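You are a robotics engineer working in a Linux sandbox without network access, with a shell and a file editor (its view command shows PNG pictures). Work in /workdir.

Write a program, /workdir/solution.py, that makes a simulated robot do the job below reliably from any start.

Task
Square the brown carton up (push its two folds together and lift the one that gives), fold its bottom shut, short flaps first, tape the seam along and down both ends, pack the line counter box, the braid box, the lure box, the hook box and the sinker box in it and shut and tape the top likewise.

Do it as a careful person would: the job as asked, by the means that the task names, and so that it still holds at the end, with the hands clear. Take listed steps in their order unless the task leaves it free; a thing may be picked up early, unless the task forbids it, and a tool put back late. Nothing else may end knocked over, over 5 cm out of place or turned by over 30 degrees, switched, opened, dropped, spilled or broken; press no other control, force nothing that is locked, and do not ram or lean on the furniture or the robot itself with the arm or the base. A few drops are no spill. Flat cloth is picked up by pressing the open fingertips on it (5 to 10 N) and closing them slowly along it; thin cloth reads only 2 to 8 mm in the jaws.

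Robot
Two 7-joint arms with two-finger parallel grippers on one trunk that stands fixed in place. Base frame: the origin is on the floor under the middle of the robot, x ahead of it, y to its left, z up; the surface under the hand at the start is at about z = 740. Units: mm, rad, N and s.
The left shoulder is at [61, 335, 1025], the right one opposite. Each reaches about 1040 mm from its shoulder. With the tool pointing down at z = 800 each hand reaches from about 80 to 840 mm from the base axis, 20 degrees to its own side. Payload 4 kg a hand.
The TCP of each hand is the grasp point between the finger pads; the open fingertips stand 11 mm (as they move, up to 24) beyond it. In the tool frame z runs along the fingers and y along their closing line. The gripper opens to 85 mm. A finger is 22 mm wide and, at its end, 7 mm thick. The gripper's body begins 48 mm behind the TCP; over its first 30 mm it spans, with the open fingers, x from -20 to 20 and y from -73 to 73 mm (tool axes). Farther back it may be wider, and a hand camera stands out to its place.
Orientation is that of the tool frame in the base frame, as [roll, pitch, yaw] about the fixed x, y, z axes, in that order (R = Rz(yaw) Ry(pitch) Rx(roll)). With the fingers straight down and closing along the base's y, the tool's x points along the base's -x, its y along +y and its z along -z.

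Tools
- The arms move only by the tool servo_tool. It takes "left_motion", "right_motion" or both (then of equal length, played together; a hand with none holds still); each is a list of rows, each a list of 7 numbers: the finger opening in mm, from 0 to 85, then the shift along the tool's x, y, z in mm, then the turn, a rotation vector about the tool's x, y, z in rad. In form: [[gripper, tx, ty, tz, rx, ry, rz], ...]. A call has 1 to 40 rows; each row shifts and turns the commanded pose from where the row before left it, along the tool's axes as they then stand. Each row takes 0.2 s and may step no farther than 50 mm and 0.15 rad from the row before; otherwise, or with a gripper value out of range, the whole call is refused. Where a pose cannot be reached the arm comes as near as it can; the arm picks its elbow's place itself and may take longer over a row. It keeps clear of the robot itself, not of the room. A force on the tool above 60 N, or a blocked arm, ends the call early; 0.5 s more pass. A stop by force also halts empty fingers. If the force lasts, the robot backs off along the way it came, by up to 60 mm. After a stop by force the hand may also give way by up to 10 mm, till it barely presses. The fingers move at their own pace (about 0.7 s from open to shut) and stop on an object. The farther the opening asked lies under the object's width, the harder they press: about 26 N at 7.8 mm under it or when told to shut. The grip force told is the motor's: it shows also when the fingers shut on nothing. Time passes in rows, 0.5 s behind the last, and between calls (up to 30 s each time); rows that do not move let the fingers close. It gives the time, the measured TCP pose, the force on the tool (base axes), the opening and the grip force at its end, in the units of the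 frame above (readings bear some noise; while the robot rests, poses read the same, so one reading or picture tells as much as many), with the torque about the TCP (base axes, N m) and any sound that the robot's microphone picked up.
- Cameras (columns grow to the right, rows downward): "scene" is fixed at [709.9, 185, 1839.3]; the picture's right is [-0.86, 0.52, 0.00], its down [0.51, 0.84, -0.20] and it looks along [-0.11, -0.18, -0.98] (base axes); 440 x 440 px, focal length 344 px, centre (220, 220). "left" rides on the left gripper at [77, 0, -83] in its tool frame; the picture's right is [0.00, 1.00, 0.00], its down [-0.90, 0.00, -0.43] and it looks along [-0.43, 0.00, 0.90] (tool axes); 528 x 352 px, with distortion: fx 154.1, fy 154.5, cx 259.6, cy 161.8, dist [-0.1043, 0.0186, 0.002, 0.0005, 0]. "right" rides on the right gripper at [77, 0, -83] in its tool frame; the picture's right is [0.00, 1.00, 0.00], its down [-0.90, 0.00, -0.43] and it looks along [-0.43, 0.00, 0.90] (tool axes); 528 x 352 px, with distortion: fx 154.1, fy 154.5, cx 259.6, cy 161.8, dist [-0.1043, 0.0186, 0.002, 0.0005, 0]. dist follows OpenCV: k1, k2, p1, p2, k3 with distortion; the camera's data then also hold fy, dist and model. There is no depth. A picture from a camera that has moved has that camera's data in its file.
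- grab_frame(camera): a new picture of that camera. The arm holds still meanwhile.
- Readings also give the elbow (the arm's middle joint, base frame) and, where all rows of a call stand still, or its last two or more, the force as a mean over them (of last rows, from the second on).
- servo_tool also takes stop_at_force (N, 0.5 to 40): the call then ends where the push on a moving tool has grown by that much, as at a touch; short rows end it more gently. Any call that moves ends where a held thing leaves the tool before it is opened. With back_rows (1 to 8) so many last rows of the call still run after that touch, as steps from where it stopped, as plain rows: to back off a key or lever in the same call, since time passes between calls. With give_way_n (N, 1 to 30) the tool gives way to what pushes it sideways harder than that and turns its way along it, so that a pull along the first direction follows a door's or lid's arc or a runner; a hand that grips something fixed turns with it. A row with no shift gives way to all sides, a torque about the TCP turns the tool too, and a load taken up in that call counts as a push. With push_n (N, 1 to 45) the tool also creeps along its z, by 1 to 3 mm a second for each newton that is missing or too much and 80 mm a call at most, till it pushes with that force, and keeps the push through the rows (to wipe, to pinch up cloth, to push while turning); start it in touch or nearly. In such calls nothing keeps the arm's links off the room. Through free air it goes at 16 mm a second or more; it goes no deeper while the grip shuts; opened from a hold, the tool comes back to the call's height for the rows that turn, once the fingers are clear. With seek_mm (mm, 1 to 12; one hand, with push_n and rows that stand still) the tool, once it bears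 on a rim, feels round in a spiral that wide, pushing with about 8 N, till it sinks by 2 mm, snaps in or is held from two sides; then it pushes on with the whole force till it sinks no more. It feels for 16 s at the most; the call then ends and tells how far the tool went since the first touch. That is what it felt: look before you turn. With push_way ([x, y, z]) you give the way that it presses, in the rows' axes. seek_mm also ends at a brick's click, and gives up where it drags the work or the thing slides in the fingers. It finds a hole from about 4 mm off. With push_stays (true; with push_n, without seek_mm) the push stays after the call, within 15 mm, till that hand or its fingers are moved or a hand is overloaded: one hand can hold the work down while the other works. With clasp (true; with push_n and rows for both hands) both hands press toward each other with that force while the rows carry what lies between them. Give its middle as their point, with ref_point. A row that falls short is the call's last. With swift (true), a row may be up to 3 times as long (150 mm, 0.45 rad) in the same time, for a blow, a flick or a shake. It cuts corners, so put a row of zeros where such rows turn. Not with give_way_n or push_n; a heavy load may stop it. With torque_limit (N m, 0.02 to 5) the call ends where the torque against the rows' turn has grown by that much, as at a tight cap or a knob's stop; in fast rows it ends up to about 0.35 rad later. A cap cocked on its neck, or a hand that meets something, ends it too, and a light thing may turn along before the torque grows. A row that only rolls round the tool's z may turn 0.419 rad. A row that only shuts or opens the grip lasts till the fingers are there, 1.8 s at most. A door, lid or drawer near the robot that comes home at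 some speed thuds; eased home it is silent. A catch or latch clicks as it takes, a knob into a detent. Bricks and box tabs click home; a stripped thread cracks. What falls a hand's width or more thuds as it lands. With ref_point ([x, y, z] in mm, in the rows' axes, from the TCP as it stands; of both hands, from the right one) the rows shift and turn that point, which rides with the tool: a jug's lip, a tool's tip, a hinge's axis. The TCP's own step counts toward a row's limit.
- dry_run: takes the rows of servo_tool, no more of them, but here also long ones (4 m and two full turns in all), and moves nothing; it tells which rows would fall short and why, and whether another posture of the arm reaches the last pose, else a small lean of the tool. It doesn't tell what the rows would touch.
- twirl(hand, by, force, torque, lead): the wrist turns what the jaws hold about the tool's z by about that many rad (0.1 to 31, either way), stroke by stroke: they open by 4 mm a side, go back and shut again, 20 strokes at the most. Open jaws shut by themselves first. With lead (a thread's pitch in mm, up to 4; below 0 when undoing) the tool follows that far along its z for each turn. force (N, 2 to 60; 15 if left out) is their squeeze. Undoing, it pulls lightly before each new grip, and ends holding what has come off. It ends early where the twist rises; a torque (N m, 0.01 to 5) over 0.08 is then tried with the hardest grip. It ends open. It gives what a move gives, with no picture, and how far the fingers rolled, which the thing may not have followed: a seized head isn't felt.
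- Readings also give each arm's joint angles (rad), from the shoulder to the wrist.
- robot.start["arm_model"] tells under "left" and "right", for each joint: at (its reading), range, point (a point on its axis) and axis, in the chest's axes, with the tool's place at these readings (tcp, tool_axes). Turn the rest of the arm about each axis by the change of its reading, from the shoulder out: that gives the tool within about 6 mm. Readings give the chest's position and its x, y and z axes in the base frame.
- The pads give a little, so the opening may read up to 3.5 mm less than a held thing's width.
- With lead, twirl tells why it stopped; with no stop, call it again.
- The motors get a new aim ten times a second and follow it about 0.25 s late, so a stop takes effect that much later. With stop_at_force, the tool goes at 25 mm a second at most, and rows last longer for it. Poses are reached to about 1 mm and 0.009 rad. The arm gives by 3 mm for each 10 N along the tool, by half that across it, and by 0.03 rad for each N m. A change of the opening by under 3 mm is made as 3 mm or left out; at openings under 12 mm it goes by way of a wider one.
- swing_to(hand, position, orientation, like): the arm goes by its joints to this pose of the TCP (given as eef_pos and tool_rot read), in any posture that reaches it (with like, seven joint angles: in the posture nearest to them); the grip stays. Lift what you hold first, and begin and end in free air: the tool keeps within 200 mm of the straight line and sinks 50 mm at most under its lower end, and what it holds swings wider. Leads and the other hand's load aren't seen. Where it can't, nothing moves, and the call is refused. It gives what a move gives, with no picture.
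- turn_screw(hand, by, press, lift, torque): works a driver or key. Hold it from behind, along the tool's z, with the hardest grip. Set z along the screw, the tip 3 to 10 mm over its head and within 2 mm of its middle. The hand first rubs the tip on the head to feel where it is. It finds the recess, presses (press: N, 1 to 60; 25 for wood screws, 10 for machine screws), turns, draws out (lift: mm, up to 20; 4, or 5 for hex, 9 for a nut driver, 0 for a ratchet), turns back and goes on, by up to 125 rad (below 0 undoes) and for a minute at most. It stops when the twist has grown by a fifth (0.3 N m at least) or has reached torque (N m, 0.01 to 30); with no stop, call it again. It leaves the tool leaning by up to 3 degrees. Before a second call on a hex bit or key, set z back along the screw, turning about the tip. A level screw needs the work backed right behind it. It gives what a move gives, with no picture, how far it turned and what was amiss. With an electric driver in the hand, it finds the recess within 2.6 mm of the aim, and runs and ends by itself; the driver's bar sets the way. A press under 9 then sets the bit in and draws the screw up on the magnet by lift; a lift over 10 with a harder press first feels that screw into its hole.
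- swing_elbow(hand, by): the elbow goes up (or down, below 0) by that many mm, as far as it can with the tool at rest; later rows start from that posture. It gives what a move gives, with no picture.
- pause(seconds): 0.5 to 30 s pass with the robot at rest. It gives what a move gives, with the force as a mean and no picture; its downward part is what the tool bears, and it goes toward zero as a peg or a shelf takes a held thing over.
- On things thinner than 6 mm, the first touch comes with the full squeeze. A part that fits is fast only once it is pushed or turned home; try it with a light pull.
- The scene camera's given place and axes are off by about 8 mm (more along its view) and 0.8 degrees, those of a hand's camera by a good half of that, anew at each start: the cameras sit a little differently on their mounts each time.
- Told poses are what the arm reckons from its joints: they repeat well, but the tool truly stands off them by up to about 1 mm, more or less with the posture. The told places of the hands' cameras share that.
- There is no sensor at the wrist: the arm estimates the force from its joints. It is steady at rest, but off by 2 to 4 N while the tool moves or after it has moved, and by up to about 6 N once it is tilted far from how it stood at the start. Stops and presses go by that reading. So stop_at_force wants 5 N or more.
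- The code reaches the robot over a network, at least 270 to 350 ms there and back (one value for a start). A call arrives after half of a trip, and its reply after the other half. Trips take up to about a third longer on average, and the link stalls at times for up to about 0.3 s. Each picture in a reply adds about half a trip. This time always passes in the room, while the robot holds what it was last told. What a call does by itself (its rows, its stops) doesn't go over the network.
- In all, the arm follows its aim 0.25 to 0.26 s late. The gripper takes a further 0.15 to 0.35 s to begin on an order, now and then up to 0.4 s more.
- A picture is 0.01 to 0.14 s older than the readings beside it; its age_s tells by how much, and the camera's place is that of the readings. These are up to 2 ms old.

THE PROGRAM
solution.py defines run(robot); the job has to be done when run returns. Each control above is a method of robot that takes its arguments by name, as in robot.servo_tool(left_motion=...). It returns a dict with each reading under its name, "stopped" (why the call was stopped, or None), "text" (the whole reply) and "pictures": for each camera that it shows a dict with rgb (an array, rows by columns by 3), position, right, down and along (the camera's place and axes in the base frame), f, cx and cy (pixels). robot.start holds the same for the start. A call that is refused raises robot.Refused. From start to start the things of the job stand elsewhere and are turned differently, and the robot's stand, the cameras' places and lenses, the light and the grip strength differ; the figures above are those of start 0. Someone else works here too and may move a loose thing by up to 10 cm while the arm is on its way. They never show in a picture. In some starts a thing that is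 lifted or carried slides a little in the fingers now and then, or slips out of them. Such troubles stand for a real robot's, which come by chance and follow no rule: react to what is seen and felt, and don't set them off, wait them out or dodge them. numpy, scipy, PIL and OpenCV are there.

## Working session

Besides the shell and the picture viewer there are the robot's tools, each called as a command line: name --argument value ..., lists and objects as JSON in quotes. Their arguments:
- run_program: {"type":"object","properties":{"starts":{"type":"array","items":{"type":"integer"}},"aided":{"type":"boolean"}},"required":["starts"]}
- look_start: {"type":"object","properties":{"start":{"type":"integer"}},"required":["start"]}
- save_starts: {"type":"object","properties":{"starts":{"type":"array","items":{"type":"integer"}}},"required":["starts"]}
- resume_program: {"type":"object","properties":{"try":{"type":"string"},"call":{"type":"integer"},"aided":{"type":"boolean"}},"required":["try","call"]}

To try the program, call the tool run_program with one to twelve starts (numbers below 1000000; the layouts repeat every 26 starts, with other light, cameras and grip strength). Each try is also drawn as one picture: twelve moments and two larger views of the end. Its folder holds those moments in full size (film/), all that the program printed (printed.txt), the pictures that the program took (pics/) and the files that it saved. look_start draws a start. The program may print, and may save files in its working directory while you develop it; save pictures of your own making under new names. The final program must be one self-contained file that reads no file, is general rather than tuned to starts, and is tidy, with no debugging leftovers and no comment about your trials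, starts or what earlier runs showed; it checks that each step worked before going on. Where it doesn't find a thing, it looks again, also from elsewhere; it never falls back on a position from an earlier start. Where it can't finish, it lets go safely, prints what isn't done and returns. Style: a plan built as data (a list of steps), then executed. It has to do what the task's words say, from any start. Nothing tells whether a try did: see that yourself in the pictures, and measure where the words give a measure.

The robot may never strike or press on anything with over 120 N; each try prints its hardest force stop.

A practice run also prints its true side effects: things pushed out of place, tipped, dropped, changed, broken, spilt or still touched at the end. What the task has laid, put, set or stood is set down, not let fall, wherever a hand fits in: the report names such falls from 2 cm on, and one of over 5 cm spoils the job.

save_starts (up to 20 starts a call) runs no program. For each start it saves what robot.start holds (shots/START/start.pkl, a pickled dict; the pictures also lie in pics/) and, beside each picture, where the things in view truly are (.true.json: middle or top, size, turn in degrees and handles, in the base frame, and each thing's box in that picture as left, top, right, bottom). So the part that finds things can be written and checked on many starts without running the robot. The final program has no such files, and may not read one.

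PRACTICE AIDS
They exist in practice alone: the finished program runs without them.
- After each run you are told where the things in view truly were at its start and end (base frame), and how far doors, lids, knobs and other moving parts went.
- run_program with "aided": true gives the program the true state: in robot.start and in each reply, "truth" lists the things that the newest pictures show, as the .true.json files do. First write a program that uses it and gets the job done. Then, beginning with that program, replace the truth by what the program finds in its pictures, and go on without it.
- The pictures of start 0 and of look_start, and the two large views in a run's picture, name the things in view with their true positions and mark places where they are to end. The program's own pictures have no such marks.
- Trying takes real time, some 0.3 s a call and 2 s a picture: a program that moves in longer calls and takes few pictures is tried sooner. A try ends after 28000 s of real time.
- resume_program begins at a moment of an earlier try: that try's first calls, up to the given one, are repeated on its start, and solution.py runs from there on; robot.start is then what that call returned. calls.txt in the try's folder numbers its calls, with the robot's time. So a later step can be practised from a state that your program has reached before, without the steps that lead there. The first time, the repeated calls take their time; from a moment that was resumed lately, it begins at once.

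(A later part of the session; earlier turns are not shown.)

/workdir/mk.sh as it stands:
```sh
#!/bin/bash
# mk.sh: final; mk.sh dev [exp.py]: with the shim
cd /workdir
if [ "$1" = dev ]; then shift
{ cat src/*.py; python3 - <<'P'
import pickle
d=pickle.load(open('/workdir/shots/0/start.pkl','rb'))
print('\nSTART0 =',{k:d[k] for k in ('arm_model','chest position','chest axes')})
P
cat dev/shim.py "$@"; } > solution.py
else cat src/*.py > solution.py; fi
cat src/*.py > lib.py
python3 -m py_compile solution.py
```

```bash
cd /workdir && cat src/50_job.py src/90_plan.py; cat dev/shim.py dev/drop3.py; ls runs | tail -20
```

```text
# ---------------------------------------------------------------- what is known while the job goes on

BOXES = {'line counter box': ((85, 52, 40), (27, 7, 0.8, 150)),
         'braid box': ((75, 52, 36), (120, 45, 0.25, 70)),
         'lure box': ((110, 38, 28), (217, 25, 0.4, 110)),
         'hook box': ((66, 38, 24), (4, 11, 0.5, 175)),
         'sinker box': ((60, 44, 28), (54, 10, 0.6, 150))}
ON_LEGS, ON_BOTTOM = TABLE + 126, TABLE + 52      # height of the carton's middle
TABLE_TOP = block(np.eye(4), (150, 1500), (-900, 900), (0, TABLE))
OVERHEAD = block(np.eye(4), (-500, 1500), (-900, 900), (1560, 2500))
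TRIES = 3


class Job:
    def __init__(self, robot):
        self.robot = robot
        self.mounts = {camera: np.zeros(6) for camera in MOUNT_SPREAD}
        self.casts = {camera: colour_cast(robot.start['pictures'][camera]) for camera in MOUNT_SPREAD}
        self.carton, self.gun = Carton(), Gun()
        self.boxes = {name: Box(name, *looks) for name, looks in BOXES.items()}
        self.packed, self.held = [], {}
        self.grasp, self.first_glimpse = {}, {}      # a grasp is a held thing's pose in the tool frame
        self.edge = self.leaflet = self.box_places = self.gun_home = self.gun_rest = None
        self.arms = Arms(robot, self.obstacles)

    def things(self, *but):
        """Blocks of the things that are in no hand."""
        return [part for thing in (self.carton, self.gun, *self.boxes.values())
                if thing not in but and thing not in self.held.values() for part in thing.bulk()]

    def obstacles(self):
        if self.gun_home is None:
            return [(raised(TABLE_TOP[0], 150), TABLE_TOP[1]), OVERHEAD]
        return self.room() + self.things()

    def room(self):
        """The table, the overhead camera's space, the sloping leaflet, the wall and the clutter beyond the gun."""
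        return [TABLE_TOP, OVERHEAD, block(self.leaflet @ pose(rotation=turn(X, 36)), (0, 700), (0, 300), (-200, 0)),
                block(self.leaflet, (-900, 1200), (260, 500), (0, 1200)),
                block(self.gun_home, (-200, 600), (100, 700), (-30, 60))]

    def contents(self, *but):
        return [part for box in self.packed if box not in but for part in box.blocks()]

    def take(self, *cameras, gain=1):
        """New views; a gain brightens them, for things in the shade."""
        arms = self.arms.body('left') + self.arms.body('right')
        pictures = {camera: self.robot.grab_frame(camera=camera)['pictures'][camera] for camera in cameras or MOUNT_SPREAD}
        return [View(camera, dict(picture, rgb=picture['rgb'] * float(gain)), self.casts[camera], self.mounts, arms)
                for camera, picture in pictures.items()]

    def stand_by(self, target, nearer=0, hands=HANDS):
        """Hands to where their cameras look at a place from either side."""
        for hand in hands:
            eyes = [target + (-130 - nearer - k, (300 - nearer) * SIDE[hand], 330 + k / 3) for k in range(0, 250, 60)]
            with contextlib.suppress(NoWay):
                self.arms.travel(hand, [self.arms.roomy(hand, [camera_at(eye, target) for eye in eyes])])

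    def park(self, hand):
        """A hand out of the other's way, with its camera still on the carton."""
        self.arms.travel(hand, [camera_at(vec(360, 40 + 490 * SIDE[hand], 1130), vec(600, 90, TABLE))])

    def bring_both(self, paths):
        """Bring both hands to the starts of their paths.  If the left arm bars the way, the right one goes first."""
        try:
            self.arms.travel('left', paths['left'], others=paths['right'])
            self.arms.travel('right', paths['right'])
        except NoWay:
            self.park('left')
            self.arms.travel('right', paths['right'], others=paths['left'])
            self.arms.travel('left', paths['left'])

    def sight_carton(self, views, unknown):
        """Fit the carton to pictures; unknown gives the range of each angle that may have changed much."""
        carton, others = self.carton, self.things(self.carton, *self.packed)
        carton.spread[4:] = [0, 0, 5 * (carton.angle > 5 or 6 in unknown)] + [0] * 8 if carton.lying else \
            [0.5, 0.5, 3] + [8] * 4 + [2 * (carton.state[11] < 45)] * 4
        first, before = carton.state.copy(), carton.middle()
        grids = [(18, 6, range(-6, 7, 3)), (120, 8, range(-32, 33, 4))]
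        for attempt in range(5 if unknown else 3):
            carton.state = first.copy()
            if attempt < 2:
                search(carton, views, *grids[attempt], others)
            else:
                carton.state[list(unknown)] = [np.linspace(*ends, 7)[2 * attempt - 3] for ends in unknown.values()]
                find(carton, views, others)
            for _ in range(2 * bool(unknown)):
                if not carton.lying:
                    refine([carton], views, others, (4, 2))
                for k, (low, high) in unknown.items():
                    search(carton, views, 18 * carton.lying, 6, np.arange(low, high + 1, 3) - carton.state[k], others, k)
                search(carton, views, 9, 3, range(-2, 3, 2), others)
            refine([carton], views, others)
            if agreement(carton, views, others)[0] > 0.3:
                for box in self.packed:
                    box.put(carton.middle() @ inverse(before) @ box.place())
                return True
        carton.state = first
        return False

    def see_carton(self, unknown=(), hands=()):
        """Look at the carton; the named hands are free to go and look.  Gives its middle, level."""
        for attempt in range(TRIES):
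            self.stand_by(self.carton.middle()[:3, 3], 70 * attempt, hands)
            if self.sight_carton(self.take(), self.carton.any_shape() if attempt else dict(unknown)):
                return upright(*self.carton.middle()[:3, 3], self.carton.state[3])
        raise Trouble('the carton is not to be seen')

    def sight(self, thing, views):
        """Fit a thing on the table to pictures: near its last place, else anywhere."""
        others, first, attitude = self.things(thing, *self.packed), thing.state.copy(), thing.attitude
        if thing.fallen:
            edges, colour = best_attitude(thing, lambda: find(thing, views, others), [TABLE])
        else:
            search(thing, views, 12, 3, range(-6, 7, 3), others)
            refine([thing], views, others)
            edges, colour = agreement(thing, views, others)
            if edges < 0.5 or colour < 0.15:
                edges, colour = find(thing, views, others)
        if edges < 0.45 or colour < 0.15:
            thing.lie(attitude, TABLE)
            thing.state = first
            return False
        return True

    def see(self, thing, hands):
        """Look at a thing on the table, if need be from elsewhere too."""
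        for attempt in range(TRIES + 1):
            if attempt:
                self.stand_by(thing.place()[:3, 3] * (0.8 if thing is self.gun else 1, 1, 1), 70 * (attempt - 1), hands)
            if self.sight(thing, self.take('scene', *hands)):
                return thing.place()
            thing.fallen |= attempt > 0
        raise Trouble('the %s is not to be seen' % thing.name)

    def approach(self, hand, thing, path, later=()):
        """Bring a hand to the start of its path to a thing and look again; gives how far the thing is off its place."""
        before = thing.place()
        self.arms.travel(hand, path, later)
        there = self.arms.aim[hand]
        off = max(apart(self.see(thing, [hand]), before))
        if self.arms.aim[hand] is not there:      # it had to go and look from elsewhere
            self.arms.travel(hand, path, later)
        return off

    def pick(self, hand, thing):
        """Take note that the jaws have closed on a thing."""
        arms, tool = self.arms, inverse(self.arms.pose(hand))
        self.held[hand], self.grasp[hand], thing.fallen = thing, tool @ thing.place(), False
        arms.load[hand] = [(tool @ M, half) for M, half in thing.bulk()]
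        arms.least_width[hand] = (arms.width(hand) + arms.opening[hand]) / 2
        if thing is not self.carton:
            self.first_glimpse[hand] = self.glimpse(hand)

    def glimpse(self, hand):
        """How far off its grasp the hand's camera sees the held thing; None if that is not clear."""
        thing, views, fits = self.held[hand], self.take(hand), []
        usual, thing.spread = thing.spread, vec(8, 3, 6, 1.5, 1.5, 8)
        for slid in (False, True):
            thing.hold(self.arms.pose(hand) @ self.grasp[hand])
            if slid:
                search(thing, views, 36, 3, range(-18, 19, 3), angle=5, across=Z)
            refine([thing], views, reaches=(6, 4, 3, 2, 1.5) if slid else (12, 9, 6, 4, 3, 2, 1.5))
            fits.append((agreement(thing, views)[0] - 0.05 * slid, thing.state.copy()))
        thing.spread = usual
        edges, state = max(fits, key=lambda fit: fit[0])
        return state if edges > 0.5 else None

    def slide(self, hand):
        """How far the held thing has slid and turned between the jaws since it was taken; None if that is not clear."""
        first, now = self.first_glimpse[hand], self.glimpse(hand)
        return None if first is None or now is None else (now - first) * (1, 0, 1, 0, 0, 1)

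    def present_grasp(self, hand):
        thing, slide = self.held[hand], self.slide(hand)
        thing.state[:] = 0 if slide is None else slide
        return inverse(self.arms.pose(hand)) @ thing.place()

    def let_go(self, hand, opening, rests):
        """Open a hand.  What it held is taken to rest at the given pose."""
        self.held.pop(hand).put(rests)
        self.arms.load[hand] = ()
        self.arms.grip(**{hand: opening})

    def under(self, hand, height):
        """Where the thing of a hand would come to lie if it dropped straight down."""
        M = self.arms.pose(hand) @ self.grasp[hand]
        return upright(*M[:2, 3], height, yaw_of(M))

    def least_lean(self, hand, make, leans, spare=8):
        """The first of these leans at which the poses made with it are all within reach."""
        room = [self.arms.chain[hand].spare_reach(*make(lean)) for lean in leans]
        return leans[int(np.argmax(np.minimum(room, spare)))]

    def best_spot(self, height, works, off_boxes):
        """Where the carton best stands: on the table, off the other things, and in reach for the works.

        Each work is a hand and the poses that it has to take, in the carton's frame.
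        """
        loose = outline([part for box in self.boxes.values() if box not in self.packed for part in box.blocks()], 5)
        hand = self.gun.place() @ GUN_GRASP
        arm = np.vstack([np.linspace(hand[:3, 3], wrist(hand), 8), np.linspace(wrist(hand), self.arms.chain['left'].shoulder, 14)])
        places = np.array([(x, y, height) for x in range(440, 760, 10) for y in range(-60, 300, 10)], float)
        best = -np.inf, None
        for yaw in range(75, 111, 5):
            R = turn(Z, yaw)

            def outside(points, half):
                out = np.abs((points - places[:, None]) @ R) - half
                return (np.linalg.norm(np.maximum(out, 0), axis=2) + np.minimum(out.max(axis=2), 0)).min(axis=1)

            corners = places[:, None] + np.array([(114 * a, 79 * b, 0) for a in (1, -1) for b in (1, -1)]) @ R.T
            rooms = [-apply(inverse(self.edge), corners)[..., 1].max(axis=1) + 5,
                     -apply(inverse(self.leaflet), corners)[..., 1].max(axis=1) - 30,
                     outside(loose, (114, 79, 200)) - off_boxes, outside(arm, (114, 79, 60)) - 55]
            for hand, poses in works:
                wrists = places[:, None] + np.array([wrist(M) for M in poses]) @ R.T
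                arms = wrists - self.arms.chain[hand].shoulder
                stretch = np.linalg.norm(arms, axis=2)
                elbow = np.arccos(np.clip((stretch - 78600 / stretch) / 628, -1, 1))
                bend = np.arccos((arms * (np.array([M[:3, 2] for M in poses]) @ R.T)).sum(axis=2) / stretch) - elbow
                crossing = 130 + SIDE[hand] * wrists[..., 1]
                rooms += [2 * np.min([720 - stretch, stretch - 290], axis=(0, 2)), np.min([150 * (1.9 - bend), crossing], axis=(0, 2))]
            marks = sum(np.minimum(room, 25) + 3 * np.minimum(room, 0) for room in rooms)
            marks -= abs(yaw - 90) / 4 + np.linalg.norm(places[:, :2] - (580, 100), axis=1) / 50
            if marks.max() > best[0]:
                best = marks.max(), pose(places[marks.argmax()], R)
        return best[1]


def find_flat(job, views):
    """Find the flat carton in the scene picture, then in those of the hands, whose nearer cameras tell its place better."""
    carton = job.carton
    for mount in job.mounts.values():
        mount[:] = 0
    find(carton, views[:1])
    seen_from_above = carton.state[:3].copy()
    search(carton, views[1:], 40, 4, range(-4, 5, 2))
    refine([carton], views[1:])
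    job.mounts['scene'][:3] = (carton.state[:3] - seen_from_above) @ views[0].told[:3, :3]
    refine([carton], views, reaches=(7, 5, 4, 3, 2), mounts=job.mounts)
    return agreement(carton, views)[0] > 0.4


def look_round(job):
    """Find everything, and from several sides, which also tells how the cameras sit on their mounts."""
    carton, gun, arms = job.carton, job.gun, job.arms
    for attempt in range(TRIES):
        job.stand_by(vec(600, 60, TABLE + 40), 70 * attempt)
        views = job.take()
        if find_flat(job, views):
            break
    else:
        raise Trouble('the flat carton is not to be seen')
    middle, near = apply(carton.place(), [(0, 0, 0), (-230, -60, 0)])
    sights = {'left': [(vec(640, 330, 1090), vec(1000, 120, TABLE), Z), (middle + (-40, 30, 330), middle, X),
                       (middle + (-100, 20, 280), middle - 30 * X, Y)],
              'right': [(near + (20, -30, 330), near, X), (near + (0, -60, 270), near + 40 * X, -Y)]}
    for hand in HANDS:
        back = arms.aim[hand]
        for place, target, up in sights[hand]:
            arms.travel(hand, [camera_at(place, target, up)])
            views += job.take(hand)
        arms.travel(hand, [back])
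    refine([carton], views, reaches=(6, 4, 3, 2, 1.5), mounts=job.mounts)
    found = [carton]
    for thing in (gun, *job.boxes.values()):
        if find(thing, views, [part for other in found for part in other.bulk()])[0] > 0.4:
            found.append(thing)
    for _ in range(2):
        refine(found, views, mounts=job.mounts)
    job.edge = border(views[0], carton, 1, (-280, 450), (60, 330))
    job.leaflet = border(views[0], carton, -1, (-130, 130), (130, 480))
    for thing in (gun, *job.boxes.values()):
        if thing not in found:
            thing.state[:2] = (900, 100) if thing is gun else near[:2]
            job.see(thing, HANDS)
    job.leaflet = job.leaflet @ pose((apply(inverse(job.leaflet), gun.place()[:3, 3])[0] + 130, 0, 0))
    job.gun_home, job.box_places = gun.place(), [box.place()[:2, 3] for box in job.boxes.values()]


# ---------------------------------------------------------------- the plan

# A box's slot is its x in the carton and its row: -1 is the far one, 1 the near one.
PLAN = [
    ('look round', look_round),
    ('slide the flat carton to a free place', slide_flat),
    ('bring the tape gun within reach', draw_gun_near),
    ('square the carton up', square_up),
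    ('stand the carton bottom up', stand_up),
    ('fold the short flaps of the bottom', fold_short_flaps),
    ('fold the long flaps of the bottom', fold_long_flaps),
    ('tape the bottom', tape_seam),
    ('turn the carton over', turn_over),
    ('pack the line counter box', pack, 'line counter box', (-48, -1)),
    ('pack the braid box', pack, 'braid box', (48, -1)),
    ('pack the lure box', pack, 'lure box', (-38, 1)),
    ('pack the hook box', pack, 'hook box', (60, 1)),
    ('pack the sinker box', pack, 'sinker box', (-2, 1)),
    ('fold the short flaps of the top', fold_short_flaps),
    ('fold the long flaps of the top', fold_long_flaps),
    ('tape the top', tape_seam),
    ('push the tape gun back to its place', push_gun_home),
    ('take the hands away', clear_hands),
]


def withdraw(job):
    """Set down what is held, draw the hands back and see how the carton stands, as far as all that can be done."""
    arms = job.arms
    with contextlib.suppress(Trouble, job.robot.Refused):
        if job.held.get('left') is job.gun and proper(inverse(job.grasp['left'])):
            lay_gun_down(job)
    for hand in HANDS:
        with contextlib.suppress(Trouble, job.robot.Refused):
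            if hand in job.held:
                arms.go(**{hand: raised(arms.aim[hand], TABLE - arms.aim[hand][2, 3])}, speed=25, guard=8)
        with contextlib.suppress(Trouble, job.robot.Refused):
            if hand in job.held:
                job.held[hand].fallen = True
                job.let_go(hand, min(arms.width(hand) + 10, 85), job.under(hand, job.held[hand].state[2]))
            arms.go(**{hand: backed(arms.aim[hand], 80)}, speed=25, guard=15)
            job.park(hand)
    if job.gun_home is not None:
        with contextlib.suppress(Trouble, job.robot.Refused):
            job.see_carton(job.carton.any_shape(), HANDS)


def carry_out(job, name, step, *details):
    """Do one step of the plan, if need be afresh; False if it cannot be done."""
    for _ in range(TRIES):
        try:
            step(job, *details)
            return True
        except (Trouble, job.robot.Refused) as trouble:
            print('Could not %s: %s.' % (name, trouble))
            withdraw(job)
    return False


def run(robot):
    job = Job(robot)
    for number, entry in enumerate(PLAN):
        if not carry_out(job, *entry):
            print('Not done: %s.' % '; '.join(name for name, *_ in PLAN[number:]))
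            return
    print('The carton is packed and taped.')

# ================= dev shim
import pickle, base64, time, traceback
np.set_printoptions(precision=1, suppress=True, linewidth=200, sign=' ')
FIRST, LAST, STATE, OVERRIDE = 0, 99, None, False
class Dev: log=None; truth={}; calls=0; pics=0; looks=[]; step=-1; states={}; t=0; worst={}
def LOG(*a): print(*a, file=Dev.log, flush=True)
def I(v): return ' '.join('%.0f' % x for x in np.ravel(v))
class Proxy:
    def __init__(s, r):
        s._r=r; s.Refused=r.Refused; s.start=dict(r.start)
        if 'left_eef_pos' not in s.start: s.start=dict(r.pause(seconds=0.5)); Dev.calls+=1
        for k in START0: s.start.setdefault(k, START0[k])
        if STATE: s.start['pictures']={c:dict(rgb=np.full((20,20,3),99,np.uint8)) for c in MOUNT_SPREAD}
    def __getattr__(s, n):
        f=getattr(s._r, n)
        def g(**k):
            Dev.calls+=1
            try: r=f(**k)
            except s.Refused as e:
                Dev.calls-=1; LOG(Dev.calls, n, 'REFUSED', str(e)[:60], I(k.get('position',[])), I(100*np.array(k.get('like',[])))); raise
            if n=='grab_frame':
                r['pictures'][k['camera']]['number']=Dev.pics; Dev.pics+=1
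                Dev.truth.update({t['name'].replace('brown carton ',''): t for t in r.get('truth', [])})
            elif n=='dry_run':
                if 'would fall short: row' in r['text']: LOG(Dev.calls,'dry', re.search(r'would fall short: (.{0,70})', r['text']).group(1))
            else:
                Dev.t=r['time_s']; hs=[h for h in HANDS if h+'_motion' in k or k.get('hand')==h] or HANDS
                fr=traceback.extract_stack(); who=[x for x in fr if x.name not in ('g','go','move','grip','travel','glide','swing','wait','stand_by','roll','squeeze')][-1]
                x=[l for l in r['text'].split('\n') if 'heard' in l or 'out of reach' in l]
                LOG(Dev.calls, '%.0fs'%r['time_s'], n[:5], who.name, *['%s %s F %s g%.1f'%(h[0].upper(), I(r[h+'_eef_pos']), I(r[h+'_force']), r[h+'_grip_width'])+(' q[%s]'%I(100*np.array(r[h+'_joint angles']))) for h in hs], ('LIKE '+I(100*(np.array(r[k['hand']+'_joint angles'])-k['like']))+' elbow %.0f'%Dev.job.arms.chain[k['hand']].forward(k['like'])[1][3,2]) if n=='swing_to' and np.abs(np.array(r[k['hand']+'_joint angles'])-k['like']).max()>0.25 else '', ('STOP %d '%len(k.get(hs[0]+'_motion',[]))+r['stopped'][:60]) if r['stopped'] else '', *[l[:110] for l in x])
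            return r
        return g
def model_points(al):
    a = np.radians(al); w = vec(-np.cos(a), 0, np.sin(a)); o = vec(np.sin(a), 0, np.cos(a)); P = {}
    for nm, c, h in (('front', vec(110, 0, -2), 51), ('back', vec(110, 0, 2) + 150 * w, 51), ('right', 75 * w - 2 * o, 47), ('left', vec(220, 0, 0) + 75 * w + 2 * o, 47)):
        P[nm + ' bottom flap'] = c + h * Y; P[nm + ' top flap'] = c - h * Y
    P['right wall'] = vec(0, 0, 0); P['back wall'] = 150 * w; P['left wall'] = 150 * w + 220 * X
    return P, w
def true_carton(c):
    t=Dev.truth; al=[t[k]['now'] if k!='back wall' else 180-t[k]['now'] for k in t if k.endswith('wall')]
    al=al[0] if al else getattr(Dev,'al',90); Dev.al=al
    P,w=model_points(al); ks=[k for k in P if k in t]
    if len(ks)<3: return None
    A,B=np.array([P[k] for k in ks]),np.array([t[k]['pivot'] for k in ks])
    u,sv,vt=np.linalg.svd((B-B.mean(0)).T@(A-A.mean(0))); R=u@np.diag([1,1,np.linalg.det(u@vt)])@vt
    if sv[1]<500: return None
    F=pose(B.mean(0)-R@A.mean(0),R); s=c.state.copy()
    if c.lying:
        M=F@pose((35,0,0)); s[[0,1,3,6]]=M[0,3],M[1,3],yaw_of(M),al
        return s, np.degrees(np.arccos(min(1,R[2,2])))
    K=F@pose(P['left wall']/2); x=K[:3,0]*np.sign(K[:3,0]@c.place()[:3,0]); W=upright(*K[:3,3],np.degrees(np.arctan2(x[1],x[0])))
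    d=W[:3,:3].T@R@w; d*=np.sign(d[1]); s[:7]=*W[:3,3],yaw_of(W),0,0,np.degrees(np.arctan2(d[1],d[0]))
    for k in ks:
        if k.endswith('flap'):
            p=apply(inverse(W),t[k]['pivot']); side=(0 if p[0]>0 else 2) if abs(p[0])>90 else (1 if p[1]>0 else 3)
            s[(7 if p[2]>0 else 11)+side]=t[k]['now']
    return s, np.degrees(np.arccos(min(1,abs(R[2,1]))))
def snapshot(job): return pickle.dumps({'v2':1}|{k:(v.__dict__ if isinstance(v,Thing) else {n:b.__dict__ for n,b in v.items()} if k=='boxes' else [b.name for b in v] if k=='packed' else {h:b.name for h,b in v.items()} if k=='held' else v) for k,v in job.__dict__.items() if k not in ('robot','arms')})
def restore(job, data):
    d=pickle.loads(data); job.carton.__dict__.update(d.pop('carton')); job.gun.__dict__.update(d.pop('gun'))
    g=job.gun
    if not d.pop('v2',0) and not g.attitude:
        if np.allclose(g.anchor,np.eye(4)): g.put(Thing.place(g))
        else: g.hold(Thing.place(g))
    for n,b in d.pop('boxes').items(): job.boxes[n].__dict__.update({k:v for k,v in b.items() if k!='paint'})
    all_={t.name:t for t in (job.carton,job.gun,*job.boxes.values())}
    job.packed=[all_[n] for n in d.pop('packed')]; job.held={h:all_[n] for h,n in d.pop('held').items()}; job.__dict__.update(d)
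_take,_sc,_sight,_glimpse,_inside=Job.take,Job.sight_carton,Job.sight,Job.glimpse,see_inside
def take(job,*cameras,**kw):
    Dev.truth={}; n=Dev.pics; V=_take(job,*cameras,**kw); arms=job.arms.body('left')+job.arms.body('right')
    for i,v in enumerate(V): v.meta=(v.camera,n+i,arms)
    Dev.looks.append(dict(kind='take',step=Dev.step,views=[v.meta for v in V],job=snapshot(job),truth=dict(Dev.truth),gain=kw.get('gain',1))); Dev.last=V
    return V
def sight_carton(job,views,unknown):
    c=job.carton; rec=Dev.looks[-1]; rec.update(kind='carton',unknown=unknown); t0=time.process_time(); ok=_sc(job,views,unknown); t=true_carton(c)
    msg='  SEE carton #%d %s %.0fs a%.2f  %s | %s'%(len(Dev.looks)-1,'' if ok else 'FAIL',time.process_time()-t0,agreement(c,views)[0],I(c.state[[0,1,3]]),I(c.state[6:11]))
    if t:
        rec['true']=t[0]; e=c.state-t[0]; e[:2]=e[:2]@turn(Z,c.state[3])[:2,:2]; big=max(np.abs(e[:2]).max()/5,abs(e[3])/2.5,abs(e[6])/5,np.abs(e[7:11]).max()/9)
        msg+=' err %s | %s tilt %.0f %s'%(e[[0,1,3]],I(e[6:11]),t[1],'BAD' if big>1 else '')
        if OVERRIDE and (big>1 or not ok): c.state[:]=t[0]; ok=True; print('bad carton look',len(Dev.looks)-1,'step',Dev.step)
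    LOG(msg); return ok
def thing_error(b):
    t=Dev.truth.get(b.name,Dev.truth.get('red '+b.name))
    if t and isinstance(b,Gun): return np.r_[(apply(b.place(),[(-125,-30,0)])[0]-t['handles'][0])@b.place()[:3,:3],(b.state[3]-t['yaw']+180)%360-180,t['tilt']]
    if not t or not isinstance(b,Box): return None
    M=b.place(); return np.r_[(M[:3,3]-t['centre'])@M[:3,:3],(yaw_of(M)-t['yaw']+90)%180-90,t.get('tilt',0)]
def sight(job,thing,views):
    Dev.looks[-1].update(kind='thing',name=thing.name); t0=time.process_time(); ok=_sight(job,thing,views); e=thing_error(thing)
    LOG('  SEE %s #%d %s %.0fs a%s %s'%(thing.name+(' att%d'%thing.attitude if thing.fallen or thing.attitude else ''),len(Dev.looks)-1,'' if ok else 'FAIL',time.process_time()-t0,I(100*np.array(agreement(thing,views,job.things(thing,*job.packed)))),thing.state[[0,1,3]]),'' if e is None else 'err %s'%e)
    if OVERRIDE and e is not None and (not ok or np.abs(e[[0,1,3]]).max()>5):
        t=Dev.truth[thing.name]; thing.put(upright(*t['centre'],t['yaw'])); ok=True; print('bad box look',len(Dev.looks)-1)
    return ok
def glimpse(job,hand):
    r=_glimpse(job,hand); th=job.held[hand]; Dev.looks[-1].update(kind='held',hand=hand); t=Dev.truth.get(th.name)
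    LOG('  SEE held #%d'%(len(Dev.looks)-1),th.name,r,I(100*np.array(agreement(th,Dev.last))),t and apply(inverse(job.arms.pose(hand)@job.grasp[hand]),t['centre']))
    return r
def see_inside(job,box,hand):
    r=_inside(job,box,hand); Dev.looks[-1].update(kind='inside',name=box.name); e=thing_error(box)
    LOG('  SEE inside #%d'%(len(Dev.looks)-1),box.name,r,I(100*np.array(agreement(box,Dev.last,job.carton.blocks()))),'at',I(apply(inverse(job.carton.middle()),box.place()[:3,3])),'%.0f'%((box.state[3]-job.carton.state[3]+90)%180-90),'err',e)
    return r
Job.take,Job.sight_carton,Job.sight,Job.glimpse=take,sight_carton,sight,glimpse
def after_step(job):
    if Dev.step==0:
        Dev.truth={k:v for l in Dev.looks for k,v in l['truth'].items()}; t=true_carton(job.carton)
        LOG('  mounts',*[np.round(m,1) for m in job.mounts.values()]); LOG('  gun',job.gun.state[[0,1,3]])
        if t: LOG('  flat err',(job.carton.state-t[0])[[0,1,3]],*[(b.name[:2],None if thing_error(b) is None else thing_error(b)[[0,1,3]]) for b in job.boxes.values()])
def extra(job): pass
def logged(step):
    def f(*a):
        try: return step(*a)
        except Exception as e: LOG('  TROUBLE',repr(e),[x.name for x in traceback.extract_tb(e.__traceback__)]); raise
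    return f
def run(robot):
    Dev.log=open('log.txt','w'); job=Job(Proxy(robot)); Dev.job=job
    if STATE:
        st=pickle.loads(base64.b64decode(STATE)); restore(job,st['job']); job.arms.opening=st['opening']; job.arms.aim=st['aim'] or job.arms.aim; job.arms.load=st['load']; job.first_glimpse=getattr(job,'first_glimpse',{}); Dev.calls+=st['calls']
        job.arms.chain={h:Chain(st['model'],h) for h in HANDS}; model=st['model']
    else: model={k:job.robot.start[k] for k in START0}
    try:
        for Dev.step,(name,step,*details) in list(enumerate(PLAN))[FIRST:LAST+1]:
            LOG('==== %d %s'%(Dev.step,name))
            if not carry_out(job,name,logged(step),*details): raise Trouble('not done')
            after_step(job)
            Dev.states[Dev.step+1]=dict(job=snapshot(job),opening=dict(job.arms.opening),aim=dict(job.arms.aim),load=dict(job.arms.load),calls=Dev.calls,model=model)
        extra(job); print('done',Dev.step)
    except Exception as e:
        print('FAILED step',Dev.step,repr(e)[:200]); LOG(traceback.format_exc())
    pickle.dump(dict(looks=Dev.looks,states=Dev.states),open('dev.pkl','wb'))

def gun_truth(gun):
    t=Dev.truth['red tape gun']; c,h=np.array(t['centre']),np.array(t['handles'][0]); best=None
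    for att in range(5):
        g=Gun(); g.lie(att,TABLE); g.state[3]=t['yaw']
        g.state[:2]+=(h-apply(g.place(),Gun.HANDLE))[:2]
        e=np.linalg.norm(apply(g.place(),[Gun.HANDLE,(-31.6,-12.9,0)])-[h,c])
        if best is None or e<best[0]: best=e,att,g.state.copy()
    return best,t
_sight2=Job.sight
def sight2(job,thing,views):
    ok=_sight2(job,thing,views)
    if thing is job.gun and (thing.fallen or thing.attitude) and 'red tape gun' in Dev.truth:
        (e,att,state),t=gun_truth(thing); LOG('  gun truth att',att,'fit %.0f'%e,state[:4],t)
        if GUN_OVERRIDE and e<15 and (not ok or att!=thing.attitude or np.abs((state-thing.state)[:2]).max()>9):
            thing.attitude,thing.state,thing.anchor=att,state,np.eye(4); ok=True; LOG('  OVERRIDE')
    return ok
Job.sight=sight2; GUN_OVERRIDE=True

def drop(job,x,y,z,yaw,pitch,roll):
    M=pose((x,y,z),turn(Z,yaw)@turn(Y,pitch)@turn(X,roll))@GUN_GRASP
    take_gun(job,[raised(M,120),M])
    job.arms.travel('left',[raised(M,120),M]); job.arms.go(left=M,speed=40,rest=2,guard=10)
    job.let_go('left',85,job.under('left',Gun.HEIGHT)); job.gun.fallen=True
    job.arms.move(left=[backed(job.arms.aim['left'],60),raised(backed(M,60),150)])
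    job.stand_by(vec(x,y,TABLE)); job.take()
    restore_gun(job)
def extra(job):
    job.park('right'); restore_gun(job)
    for d in DROPS:
        LOG('==== 50 drop',d); drop(job,*d)
086_start3125
086_start3127
086_start3129
086_start3131
086_start3133
086_start3135
086_start3137
086_start3139
086_start3144
086_start3145
087_start3129
088_start3129
089_start3129
090_start3129
091_start3129
092_start3129
093_start1053
093_start1055
093_start3129
093_start3137
```

```bash
cd /workdir && cat res.py; echo ----; cat res2.py; echo ----; cat lg.sh; ls dev runs/093_start1055; grep -n "====\|TROUBLE\|gun truth" runs/093_start1055/log.txt | cut -c1-200
```

```text
# res.py run_folder first [last] [exp]: builds a resume program, prints the call to resume from
import sys,pickle,base64,subprocess
st=pickle.load(open(f'runs/{sys.argv[1]}/dev.pkl','rb'))['states'][int(sys.argv[2])]
open('/tmp/res.py','w').write(f"FIRST,LAST={sys.argv[2]},{sys.argv[3] if len(sys.argv)>3 else 99}\nSTATE={base64.b64encode(pickle.dumps(st))!r}\n")
subprocess.run(['./mk.sh','dev','/tmp/res.py']+sys.argv[4:]); print('resume at call',st['calls'])
----
# res2.py run_folder step look call [last] [exp]: resume in mid step from the job as it was at a look
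import sys,pickle,base64,subprocess
D=[pickle.load(open(f'runs/{r}/dev.pkl','rb')) for r in sys.argv[1].split(':')]; d=D[-1]; st=dict(D[0]['states'][int(sys.argv[2])])
st.update(job=d['looks'][int(sys.argv[3])]['job'],aim=None,opening={'left':60,'right':0},load={'left':(),'right':()},calls=int(sys.argv[4]))
open('/tmp/res.py','w').write(f"FIRST,LAST={sys.argv[2]},{sys.argv[5] if len(sys.argv)>5 else 99}\nSTATE={base64.b64encode(pickle.dumps(st))!r}\n")
subprocess.run(['./mk.sh','dev','/tmp/res.py']+sys.argv[6:]); print('resume at call',st['calls'])
----
# lg.sh run from_step [to_step]: the log without the noise
awk -v a=$2 -v b=${3:-99} '/^====/{s=$2} s>=a&&s<=b' runs/$1/log.txt | grep -v ' swing \| servo see_carton\| servo park\| servo look_round\|^  File\|^    ' | sed 's/ servo / /; s/ g0.0 / /g; s/; the commanded.*//; s/fold_short_flaps\|fold_long_flaps/fold/' | ( [ -n "$Q" ] && cat || sed 's/ q\[[^]]*\]//g' ) | cut -c1-${W:-170}
dev:
climb.py
climb2.py
core.py
corner.py
drop.py
drop2.py
drop3.py
e1.py
e10.py
e11.py
e12.py
e13.py
e14.py
e15.py
e16.py
e17.py
e18.py
e19.py
e2.py
e20.py
e21.py
e22.py
e3.py
e30.py
e4.py
e5.py
e6.py
e7.py
e8.py
e9.py
gun.py
mot0.py
pack.py
peek.py
roof.py
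roof2.py
roof3.py
shim.py
spy.py
sq.py
x1.py

runs/093_start1055:
calls.txt
dev.pkl
film
film.png
log.txt
pics
printed.txt
solution.py
1:==== 0 look round
14:==== 1 slide the flat carton to a free place
25:==== 2 bring the tape gun within reach
35:==== 3 square the carton up
63:==== 4 stand the carton bottom up
79:==== 5 fold the short flaps of the bottom
89:==== 6 fold the long flaps of the bottom
106:==== 7 tape the bottom
165:  TROUBLE NoWay('the left arm finds no way to [ 739.  186.  876.]') ['f', 'tape_seam', 'restore_gun', 'lift_gun', 'approach', 'travel']
185:  TROUBLE NoWay('the left arm finds no way to [ 739.  186.  876.]') ['f', 'tape_seam', 'restore_gun', 'lift_gun', 'approach', 'travel']
205:  TROUBLE NoWay('the left arm finds no way to [ 739.  186.  876.]') ['f', 'tape_seam', 'restore_gun', 'lift_gun', 'approach', 'travel']
```

```bash
cd /workdir && bash lg.sh 093_start1055 7 7 | head -70; sed -n '205,245p' runs/093_start1055/calls.txt | cut -c1-120
```

```text
==== 7 tape the bottom
  SEE carton #23  3s a0.62  646 100 99 | 88 88 52 88 51 err [ 0.7 -1.   0.2] | 0 -1 -1 -1 -2 tilt 0 
173 445s hold_flaps R 646 140 1006 F 0 1 -0  
174 448s hold_flaps R 647 140 935 F 1 1 11  
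  SEE carton #24  2s a0.59  641 100 98 | 87 81 84 86 90 err [ 0.9 -1.2 -0.5] | -0 -8 0 -4 0 tilt 0 
181 460s approach L 888 195 843 F -2 1 0 g60.4  
  SEE tape gun #25  0s a69 27 [929.7 157.  -43. ] err [ 4.8  1.7  0.  -0.   0. ]
184 462s lift_gun L 920 166 808 F -3 2 1 g60.4  
185 464s lift_gun L 952 137 773 F -2 2 -1 g60.4  
186 467s lift_gun L 951 136 774 F -1 1 -0 g22.0  
  SEE held #26 tape gun [-2.5  1.   1.3 -1.5  0.  -0.2] 68 40 None
188 474s lift_gun L 878 204 926 F -4 1 -1  STOP 23 stopped in row 23 (left hand): the held thing left the tool; heard: thud
189 476s let_go L 878 204 926 F -4 1 -1 g60.4  
190 478s tape_seam R 522 83 1012 F 2 -0 0  
  SEE tape gun att0 #27  17s a68 28 [ 824.9  196.   318.8] err [ 3.7  1.8  0.  -1.2  0. ]
  SEE carton #28  3s a0.69  640 100 99 | 87 88 52 87 51 err [ 1.6 -1.5  0. ] | -0 -1 -1 -2 -2 tilt 0 
202 519s hold_flaps R 638 140 1005 F 1 2 -1  
203 522s hold_flaps R 640 141 936 F 1 -1 10  
  SEE carton #29  2s a0.63  635 99 99 | 87 90 84 85 90 err [ 1.3 -1.  -0.4] | -0 0 0 -4 0 tilt 0 
  SEE tape gun #30  0s a69 33 [ 824.7  195.6  319.4] err [ 3.8  1.4  0.  -0.6  0. ]
215 538s lift_gun L 814 205 808 F -2 1 -1 g60.4  
216 540s lift_gun L 847 176 773 F -2 1 -1 g60.4  
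217 543s lift_gun L 847 176 774 F -2 2 -0 g22.4  
  SEE held #31 tape gun [-1.1  1.4  2.4 -1.3 -0.3 -0.3] 70 25 None
219 550s lift_gun L 771 240 925 F -1 0 -6 g22.4  
221 552s take_gun L 768 230 1098 F -2 1 0  STOP 24 stopped in row 5 (left hand): the held thing left the tool;  heard: thud
222 554s let_go L 768 230 1098 F -2 1 0 g60.0  
223 557s tape_seam R 516 81 1012 F 2 1 -1  
  SEE tape gun att0 #32 FAIL 18s a13 0 [746.4 250.8 -43.4] err [-6.  49.1 11.   8.6 90. ]
230 584s see L 558 483 987 F -0 -0 -1 g60.0  
232 587s see R 558 -110 985 F -0 0 -1  
  SEE tape gun att0 #33 FAIL 10s a16 -1 [746.4 250.8 -43.4] 
237 600s see L 486 417 987 F -2 1 -3 g60.0  
239 601s see R 486 -44 985 F 1 2 -2  
  SEE tape gun att1 #34  11s a68 17 [ 721.9  207.1  308.3] 
251 636s approach L 582 220 1186 F 0 -1 -3 g60.0  
261 647s approach L 582 220 1186 F 0 1 -0 g60.0  
  TROUBLE NoWay('the left arm finds no way to [ 739.  186.  876.]') ['f', 'tape_seam', 'restore_gun', 'lift_gun', 'approach', 'travel']
270 659s withdraw L 669 202 1112 F 0 1 -2 g60.0   left hand out of reach, approached as far as the arm can: row 12 (row 12: joint 6 at its end (1 is at the shou
273 679s withdraw R 451 -84 1044 F 1 0 -1  
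  SEE carton #35  8s a0.67  633 99 99 | 87 88 52 87 53 err [ 1.5 -1.5  0.1] | -0 -1 -1 -2 -1 tilt 0 
288 716s approach L 582 220 1186 F -1 1 -1 g60.0  
298 726s approach L 582 220 1185 F 0 -1 -1 g60.0  
  TROUBLE NoWay('the left arm finds no way to [ 739.  186.  876.]') ['f', 'tape_seam', 'restore_gun', 'lift_gun', 'approach', 'travel']
307 741s withdraw L 669 202 1112 F -1 1 -3 g60.0   left hand out of reach, approached as far as the arm can: row 12 (row 12: joint 6 at its end (1 is at the shou
310 761s withdraw R 484 -250 1139 F 0 2 -1  
  SEE carton #36  8s a0.67  633 99 99 | 87 89 52 87 53 err [ 1.7 -1.6  0.1] | -0 -0 -1 -1 -1 tilt 0 
325 801s approach L 582 219 1186 F -2 0 -2 g60.0  
335 812s approach L 582 219 1186 F -2 2 -2 g60.0  
  TROUBLE NoWay('the left arm finds no way to [ 739.  186.  876.]') ['f', 'tape_seam', 'restore_gun', 'lift_gun', 'approach', 'travel']
344 824s withdraw L 668 202 1112 F 1 0 -3 g60.0   left hand out of reach, approached as far as the arm can: row 12 (row 12: joint 6 at its end (1 is at the shou
347 844s withdraw R 482 -250 1139 F 1 2 -1  
  SEE carton #37  7s a0.67  633 99 99 | 87 88 52 87 52 err [ 1.5 -1.7  0.1] | -0 -1 -1 -2 -1 tilt 0 
Traceback (most recent call last):
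<run_path>.Trouble: not done

205 522.4 s grab_frame
206 522.8 s grab_frame
207 529.6 s swing_to
208 529.9 s dry_run
209 531.8 s swing_to
210 532.1 s dry_run
211 535.4 s swing_to
212 535.6 s dry_run
213 535.9 s grab_frame
214 536.4 s grab_frame
215 538.1 s servo_tool
216 540.0 s servo_tool
217 543.4 s servo_tool
218 543.7 s grab_frame
219 549.5 s servo_tool
220 549.9 s dry_run
221 551.9 s servo_tool
222 554.5 s servo_tool
223 556.7 s servo_tool
224 557.0 s dry_run
225 561.7 s servo_tool
226 562.0 s grab_frame
227 562.4 s grab_frame
228 562.8 s grab_frame
229 581.4 s dry_run
230 583.7 s servo_tool
231 584.0 s dry_run
232 586.6 s servo_tool
233 586.9 s grab_frame
234 587.4 s grab_frame
235 587.8 s grab_frame
236 598.2 s dry_run
237 599.7 s servo_tool
238 600.0 s dry_run
239 601.4 s servo_tool
240 601.7 s grab_frame
241 602.1 s grab_frame
242 602.5 s grab_frame
243 618.6 s swing_to
244 623.8 s swing_to
245 629.1 s swing_to
```

```bash
cd /workdir && python res2.py 093_start1055 7 32 223 7
```

```text
resume at call 223
```

resume_program --try "093_start1055" --call 223 --aided true

```text
start 1055: the program ran to its end; ended at 730 s after 59 calls; force stops 0; side effects: sp counter was pushed out of place; picture: runs/094_start1055/film.png
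truly, at the start (base frame, mm): line counter box middle [652.0, -215.0, 760.0], turned 23.0 degrees; brown carton inside top [690.0, 159.0, 818.0], turned -135.0 degrees; braid box middle [532.0, -186.0, 758.0], turned -137.0 degrees; lure box middle [477.0, -131.0, 754.0], turned -134.0 degrees; hook box middle [429.0, -83.0, 752.0], turned -137.0 degrees; sinker box middle [366.0, -54.0, 754.0], turned 133.0 degrees; brown carton back bottom flap middle [552.0, 84.0, 751.0], turned to 0.0 degrees (shut 90.0, open 0.0); brown carton front bottom flap middle [658.0, 190.0, 742.0], turned to 0.0 degrees (shut 90.0, open 0.0); brown carton left bottom flap middle [686.0, 212.0, 748.0], turned to 0.0 degrees (shut 90.0, open 0.0); brown carton back wall middle [615.0, 21.0, 751.0], turned to 178.0 degrees (shut 90.0, open 0.0); brown carton left wall middle [746.0, 152.0, 748.0], turned to 2.0 degrees (shut 90.0, open 0.0); brown carton back top flap middle [678.0, -42.0, 751.0], turned to 0.0 degrees (shut 90.0, open 0.0)
truly, at the end (base frame, mm): brown carton middle [555.0, 84.0, 866.0], turned -80.0 degrees; line counter box middle [652.0, -215.0, 760.0], turned 23.0 degrees; brown carton inside top [630.0, 98.0, 911.0], turned -80.0 degrees; braid box middle [532.0, -186.0, 758.0], turned -137.0 degrees; lure box middle [477.0, -131.0, 754.0], turned -134.0 degrees; hook box middle [429.0, -83.0, 752.0], turned -137.0 degrees; sinker box middle [366.0, -54.0, 754.0], turned 133.0 degrees; brown carton left bottom flap middle [616.0, 167.0, 914.0], turned to 88.8 degrees (shut 90.0, open 0.0); brown carton left wall middle [610.0, 205.0, 866.0], turned to 87.4 degrees (shut 90.0, open 0.0); brown carton right bottom flap middle [646.0, 23.0, 914.0], turned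 to 88.8 degrees (shut 90.0, open 0.0); brown carton right wall middle [651.0, -15.0, 866.0], turned to 87.4 degrees (shut 90.0, open 0.0); brown carton front bottom flap middle [585.0, 90.0, 940.0], turned to 53.2 degrees (shut 90.0, open 0.0); brown carton back bottom flap middle [677.0, 100.0, 940.0], turned to 53.2 degrees (shut 90.0, open 0.0); brown carton left top flap middle [610.0, 205.0, 782.0], turned to -0.0 degrees (shut 90.0, open 0.0); brown carton right top flap middle [651.0, -15.0, 782.0], turned to -0.0 degrees (shut 90.0, open 0.0); brown carton back wall middle [707.0, 106.0, 866.0], turned to 92.6 degrees (shut 90.0, open 0.0)
truly, parts that move: brown carton back bottom flap turns from 90 (shut) to 0 (open) degrees: 0 at the start, -2.5 to 90.2 on the way, 53.2 at the end; brown carton front bottom flap turns from 90 (shut) to 0 (open) degrees: 0 at the start, 0 to 90.3 on the way, 53.2 at the end; brown carton left bottom flap turns from 90 (shut) to 0 (open) degrees: 0 at the start, 0 to 133.2 on the way, 88.8 at the end; brown carton back wall turns from 90 (shut) to 0 (open) degrees: 178 at the start, 45 to 178 on the way, 92.6 at the end; brown carton left wall turns from 90 (shut) to 0 (open) degrees: 2 at the start, 2 to 135 on the way, 87.4 at the end; brown carton back top flap turns from 90 (shut) to 0 (open) degrees: 0 at the start, 0 to 3 on the way, 1 at the end; brown carton left top flap turns from 90 (shut) to 0 (open) degrees: 0 at the start, 0 to 0 on the way, -0 at the end; brown carton front top flap turns from 90 (shut) to 0 (open) degrees: 0 at the start, 0 to 3.4 on the way, 1.9 at the end
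Could not tape the bottom: the left arm finds no way to [ 814.  558.  824.].
Could not tape the bottom: the left arm finds no way to [ 814.  558.  824.].
Could not tape the bottom: the left arm finds no way to [ 814.  558.  824.].
FAILED step 7 Trouble('not done')
```

```bash
cd /workdir && bash lg.sh 094_start1055 7 7 | head -40
```

```text
==== 7 tape the bottom
  SEE tape gun att0 #0 FAIL 24s a10 0 [746.4 250.8 -43.4] err [  23.2 -246.7    8.     8.6  176. ]
230 594s see L 557 484 986 F -2 2 -2 g60.0  
232 597s see R 558 -109 987 F -0 0 -1  
  SEE tape gun att2 #1  15s a60 25 [ 903.4  444.2  308.2] 
237 624s approach L 557 485 1115 F -0 1 -2 g46.0  
239 626s approach L 557 485 1246 F -1 1 -3 g46.0  
  TROUBLE NoWay('the left arm finds no way to [ 814.  558.  824.]') ['f', 'tape_seam', 'restore_gun', 'drag_gun_clear', 'approach', 'travel']
240 632s withdraw L 542 517 1281 F -2 -0 -2 g46.0   left hand out of reach, approached as far as the arm can: row 12 (row 12: joint 6 at its end (1 is at the shou
243 639s withdraw R 536 -161 1044 F 0 2 -2  
  SEE carton #2  6s a0.70  631 97 101 | 88 87 52 87 53 err [ 1.4 -1.1 -0. ] | 0 -2 -1 -2 -0 tilt 0 
254 665s approach L 506 397 1213 F -0 0 -3 g46.0  
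  TROUBLE NoWay('the left arm finds no way to [ 814.  558.  824.]') ['f', 'tape_seam', 'restore_gun', 'drag_gun_clear', 'approach', 'travel']
255 671s withdraw L 485 448 1269 F -2 -0 -2 g46.0  
258 679s withdraw R 484 -248 1142 F 1 0 -0  
  SEE carton #3  7s a0.69  631 97 101 | 88 87 52 87 53 err [ 1.7 -0.9 -0. ] | 0 -1 -1 -2 -1 tilt 0 
269 707s approach L 504 395 1212 F -2 -0 -2 g46.0  
  TROUBLE NoWay('the left arm finds no way to [ 814.  558.  824.]') ['f', 'tape_seam', 'restore_gun', 'drag_gun_clear', 'approach', 'travel']
270 713s withdraw L 481 446 1269 F -4 -0 -2 g46.0  
273 720s withdraw R 480 -251 1141 F -0 1 -1  
  SEE carton #4  7s a0.68  631 97 101 | 88 88 52 87 53 err [ 1.7 -1.  -0. ] | 0 -1 -1 -2 -0 tilt 0 
Traceback (most recent call last):
<run_path>.Trouble: not done
```

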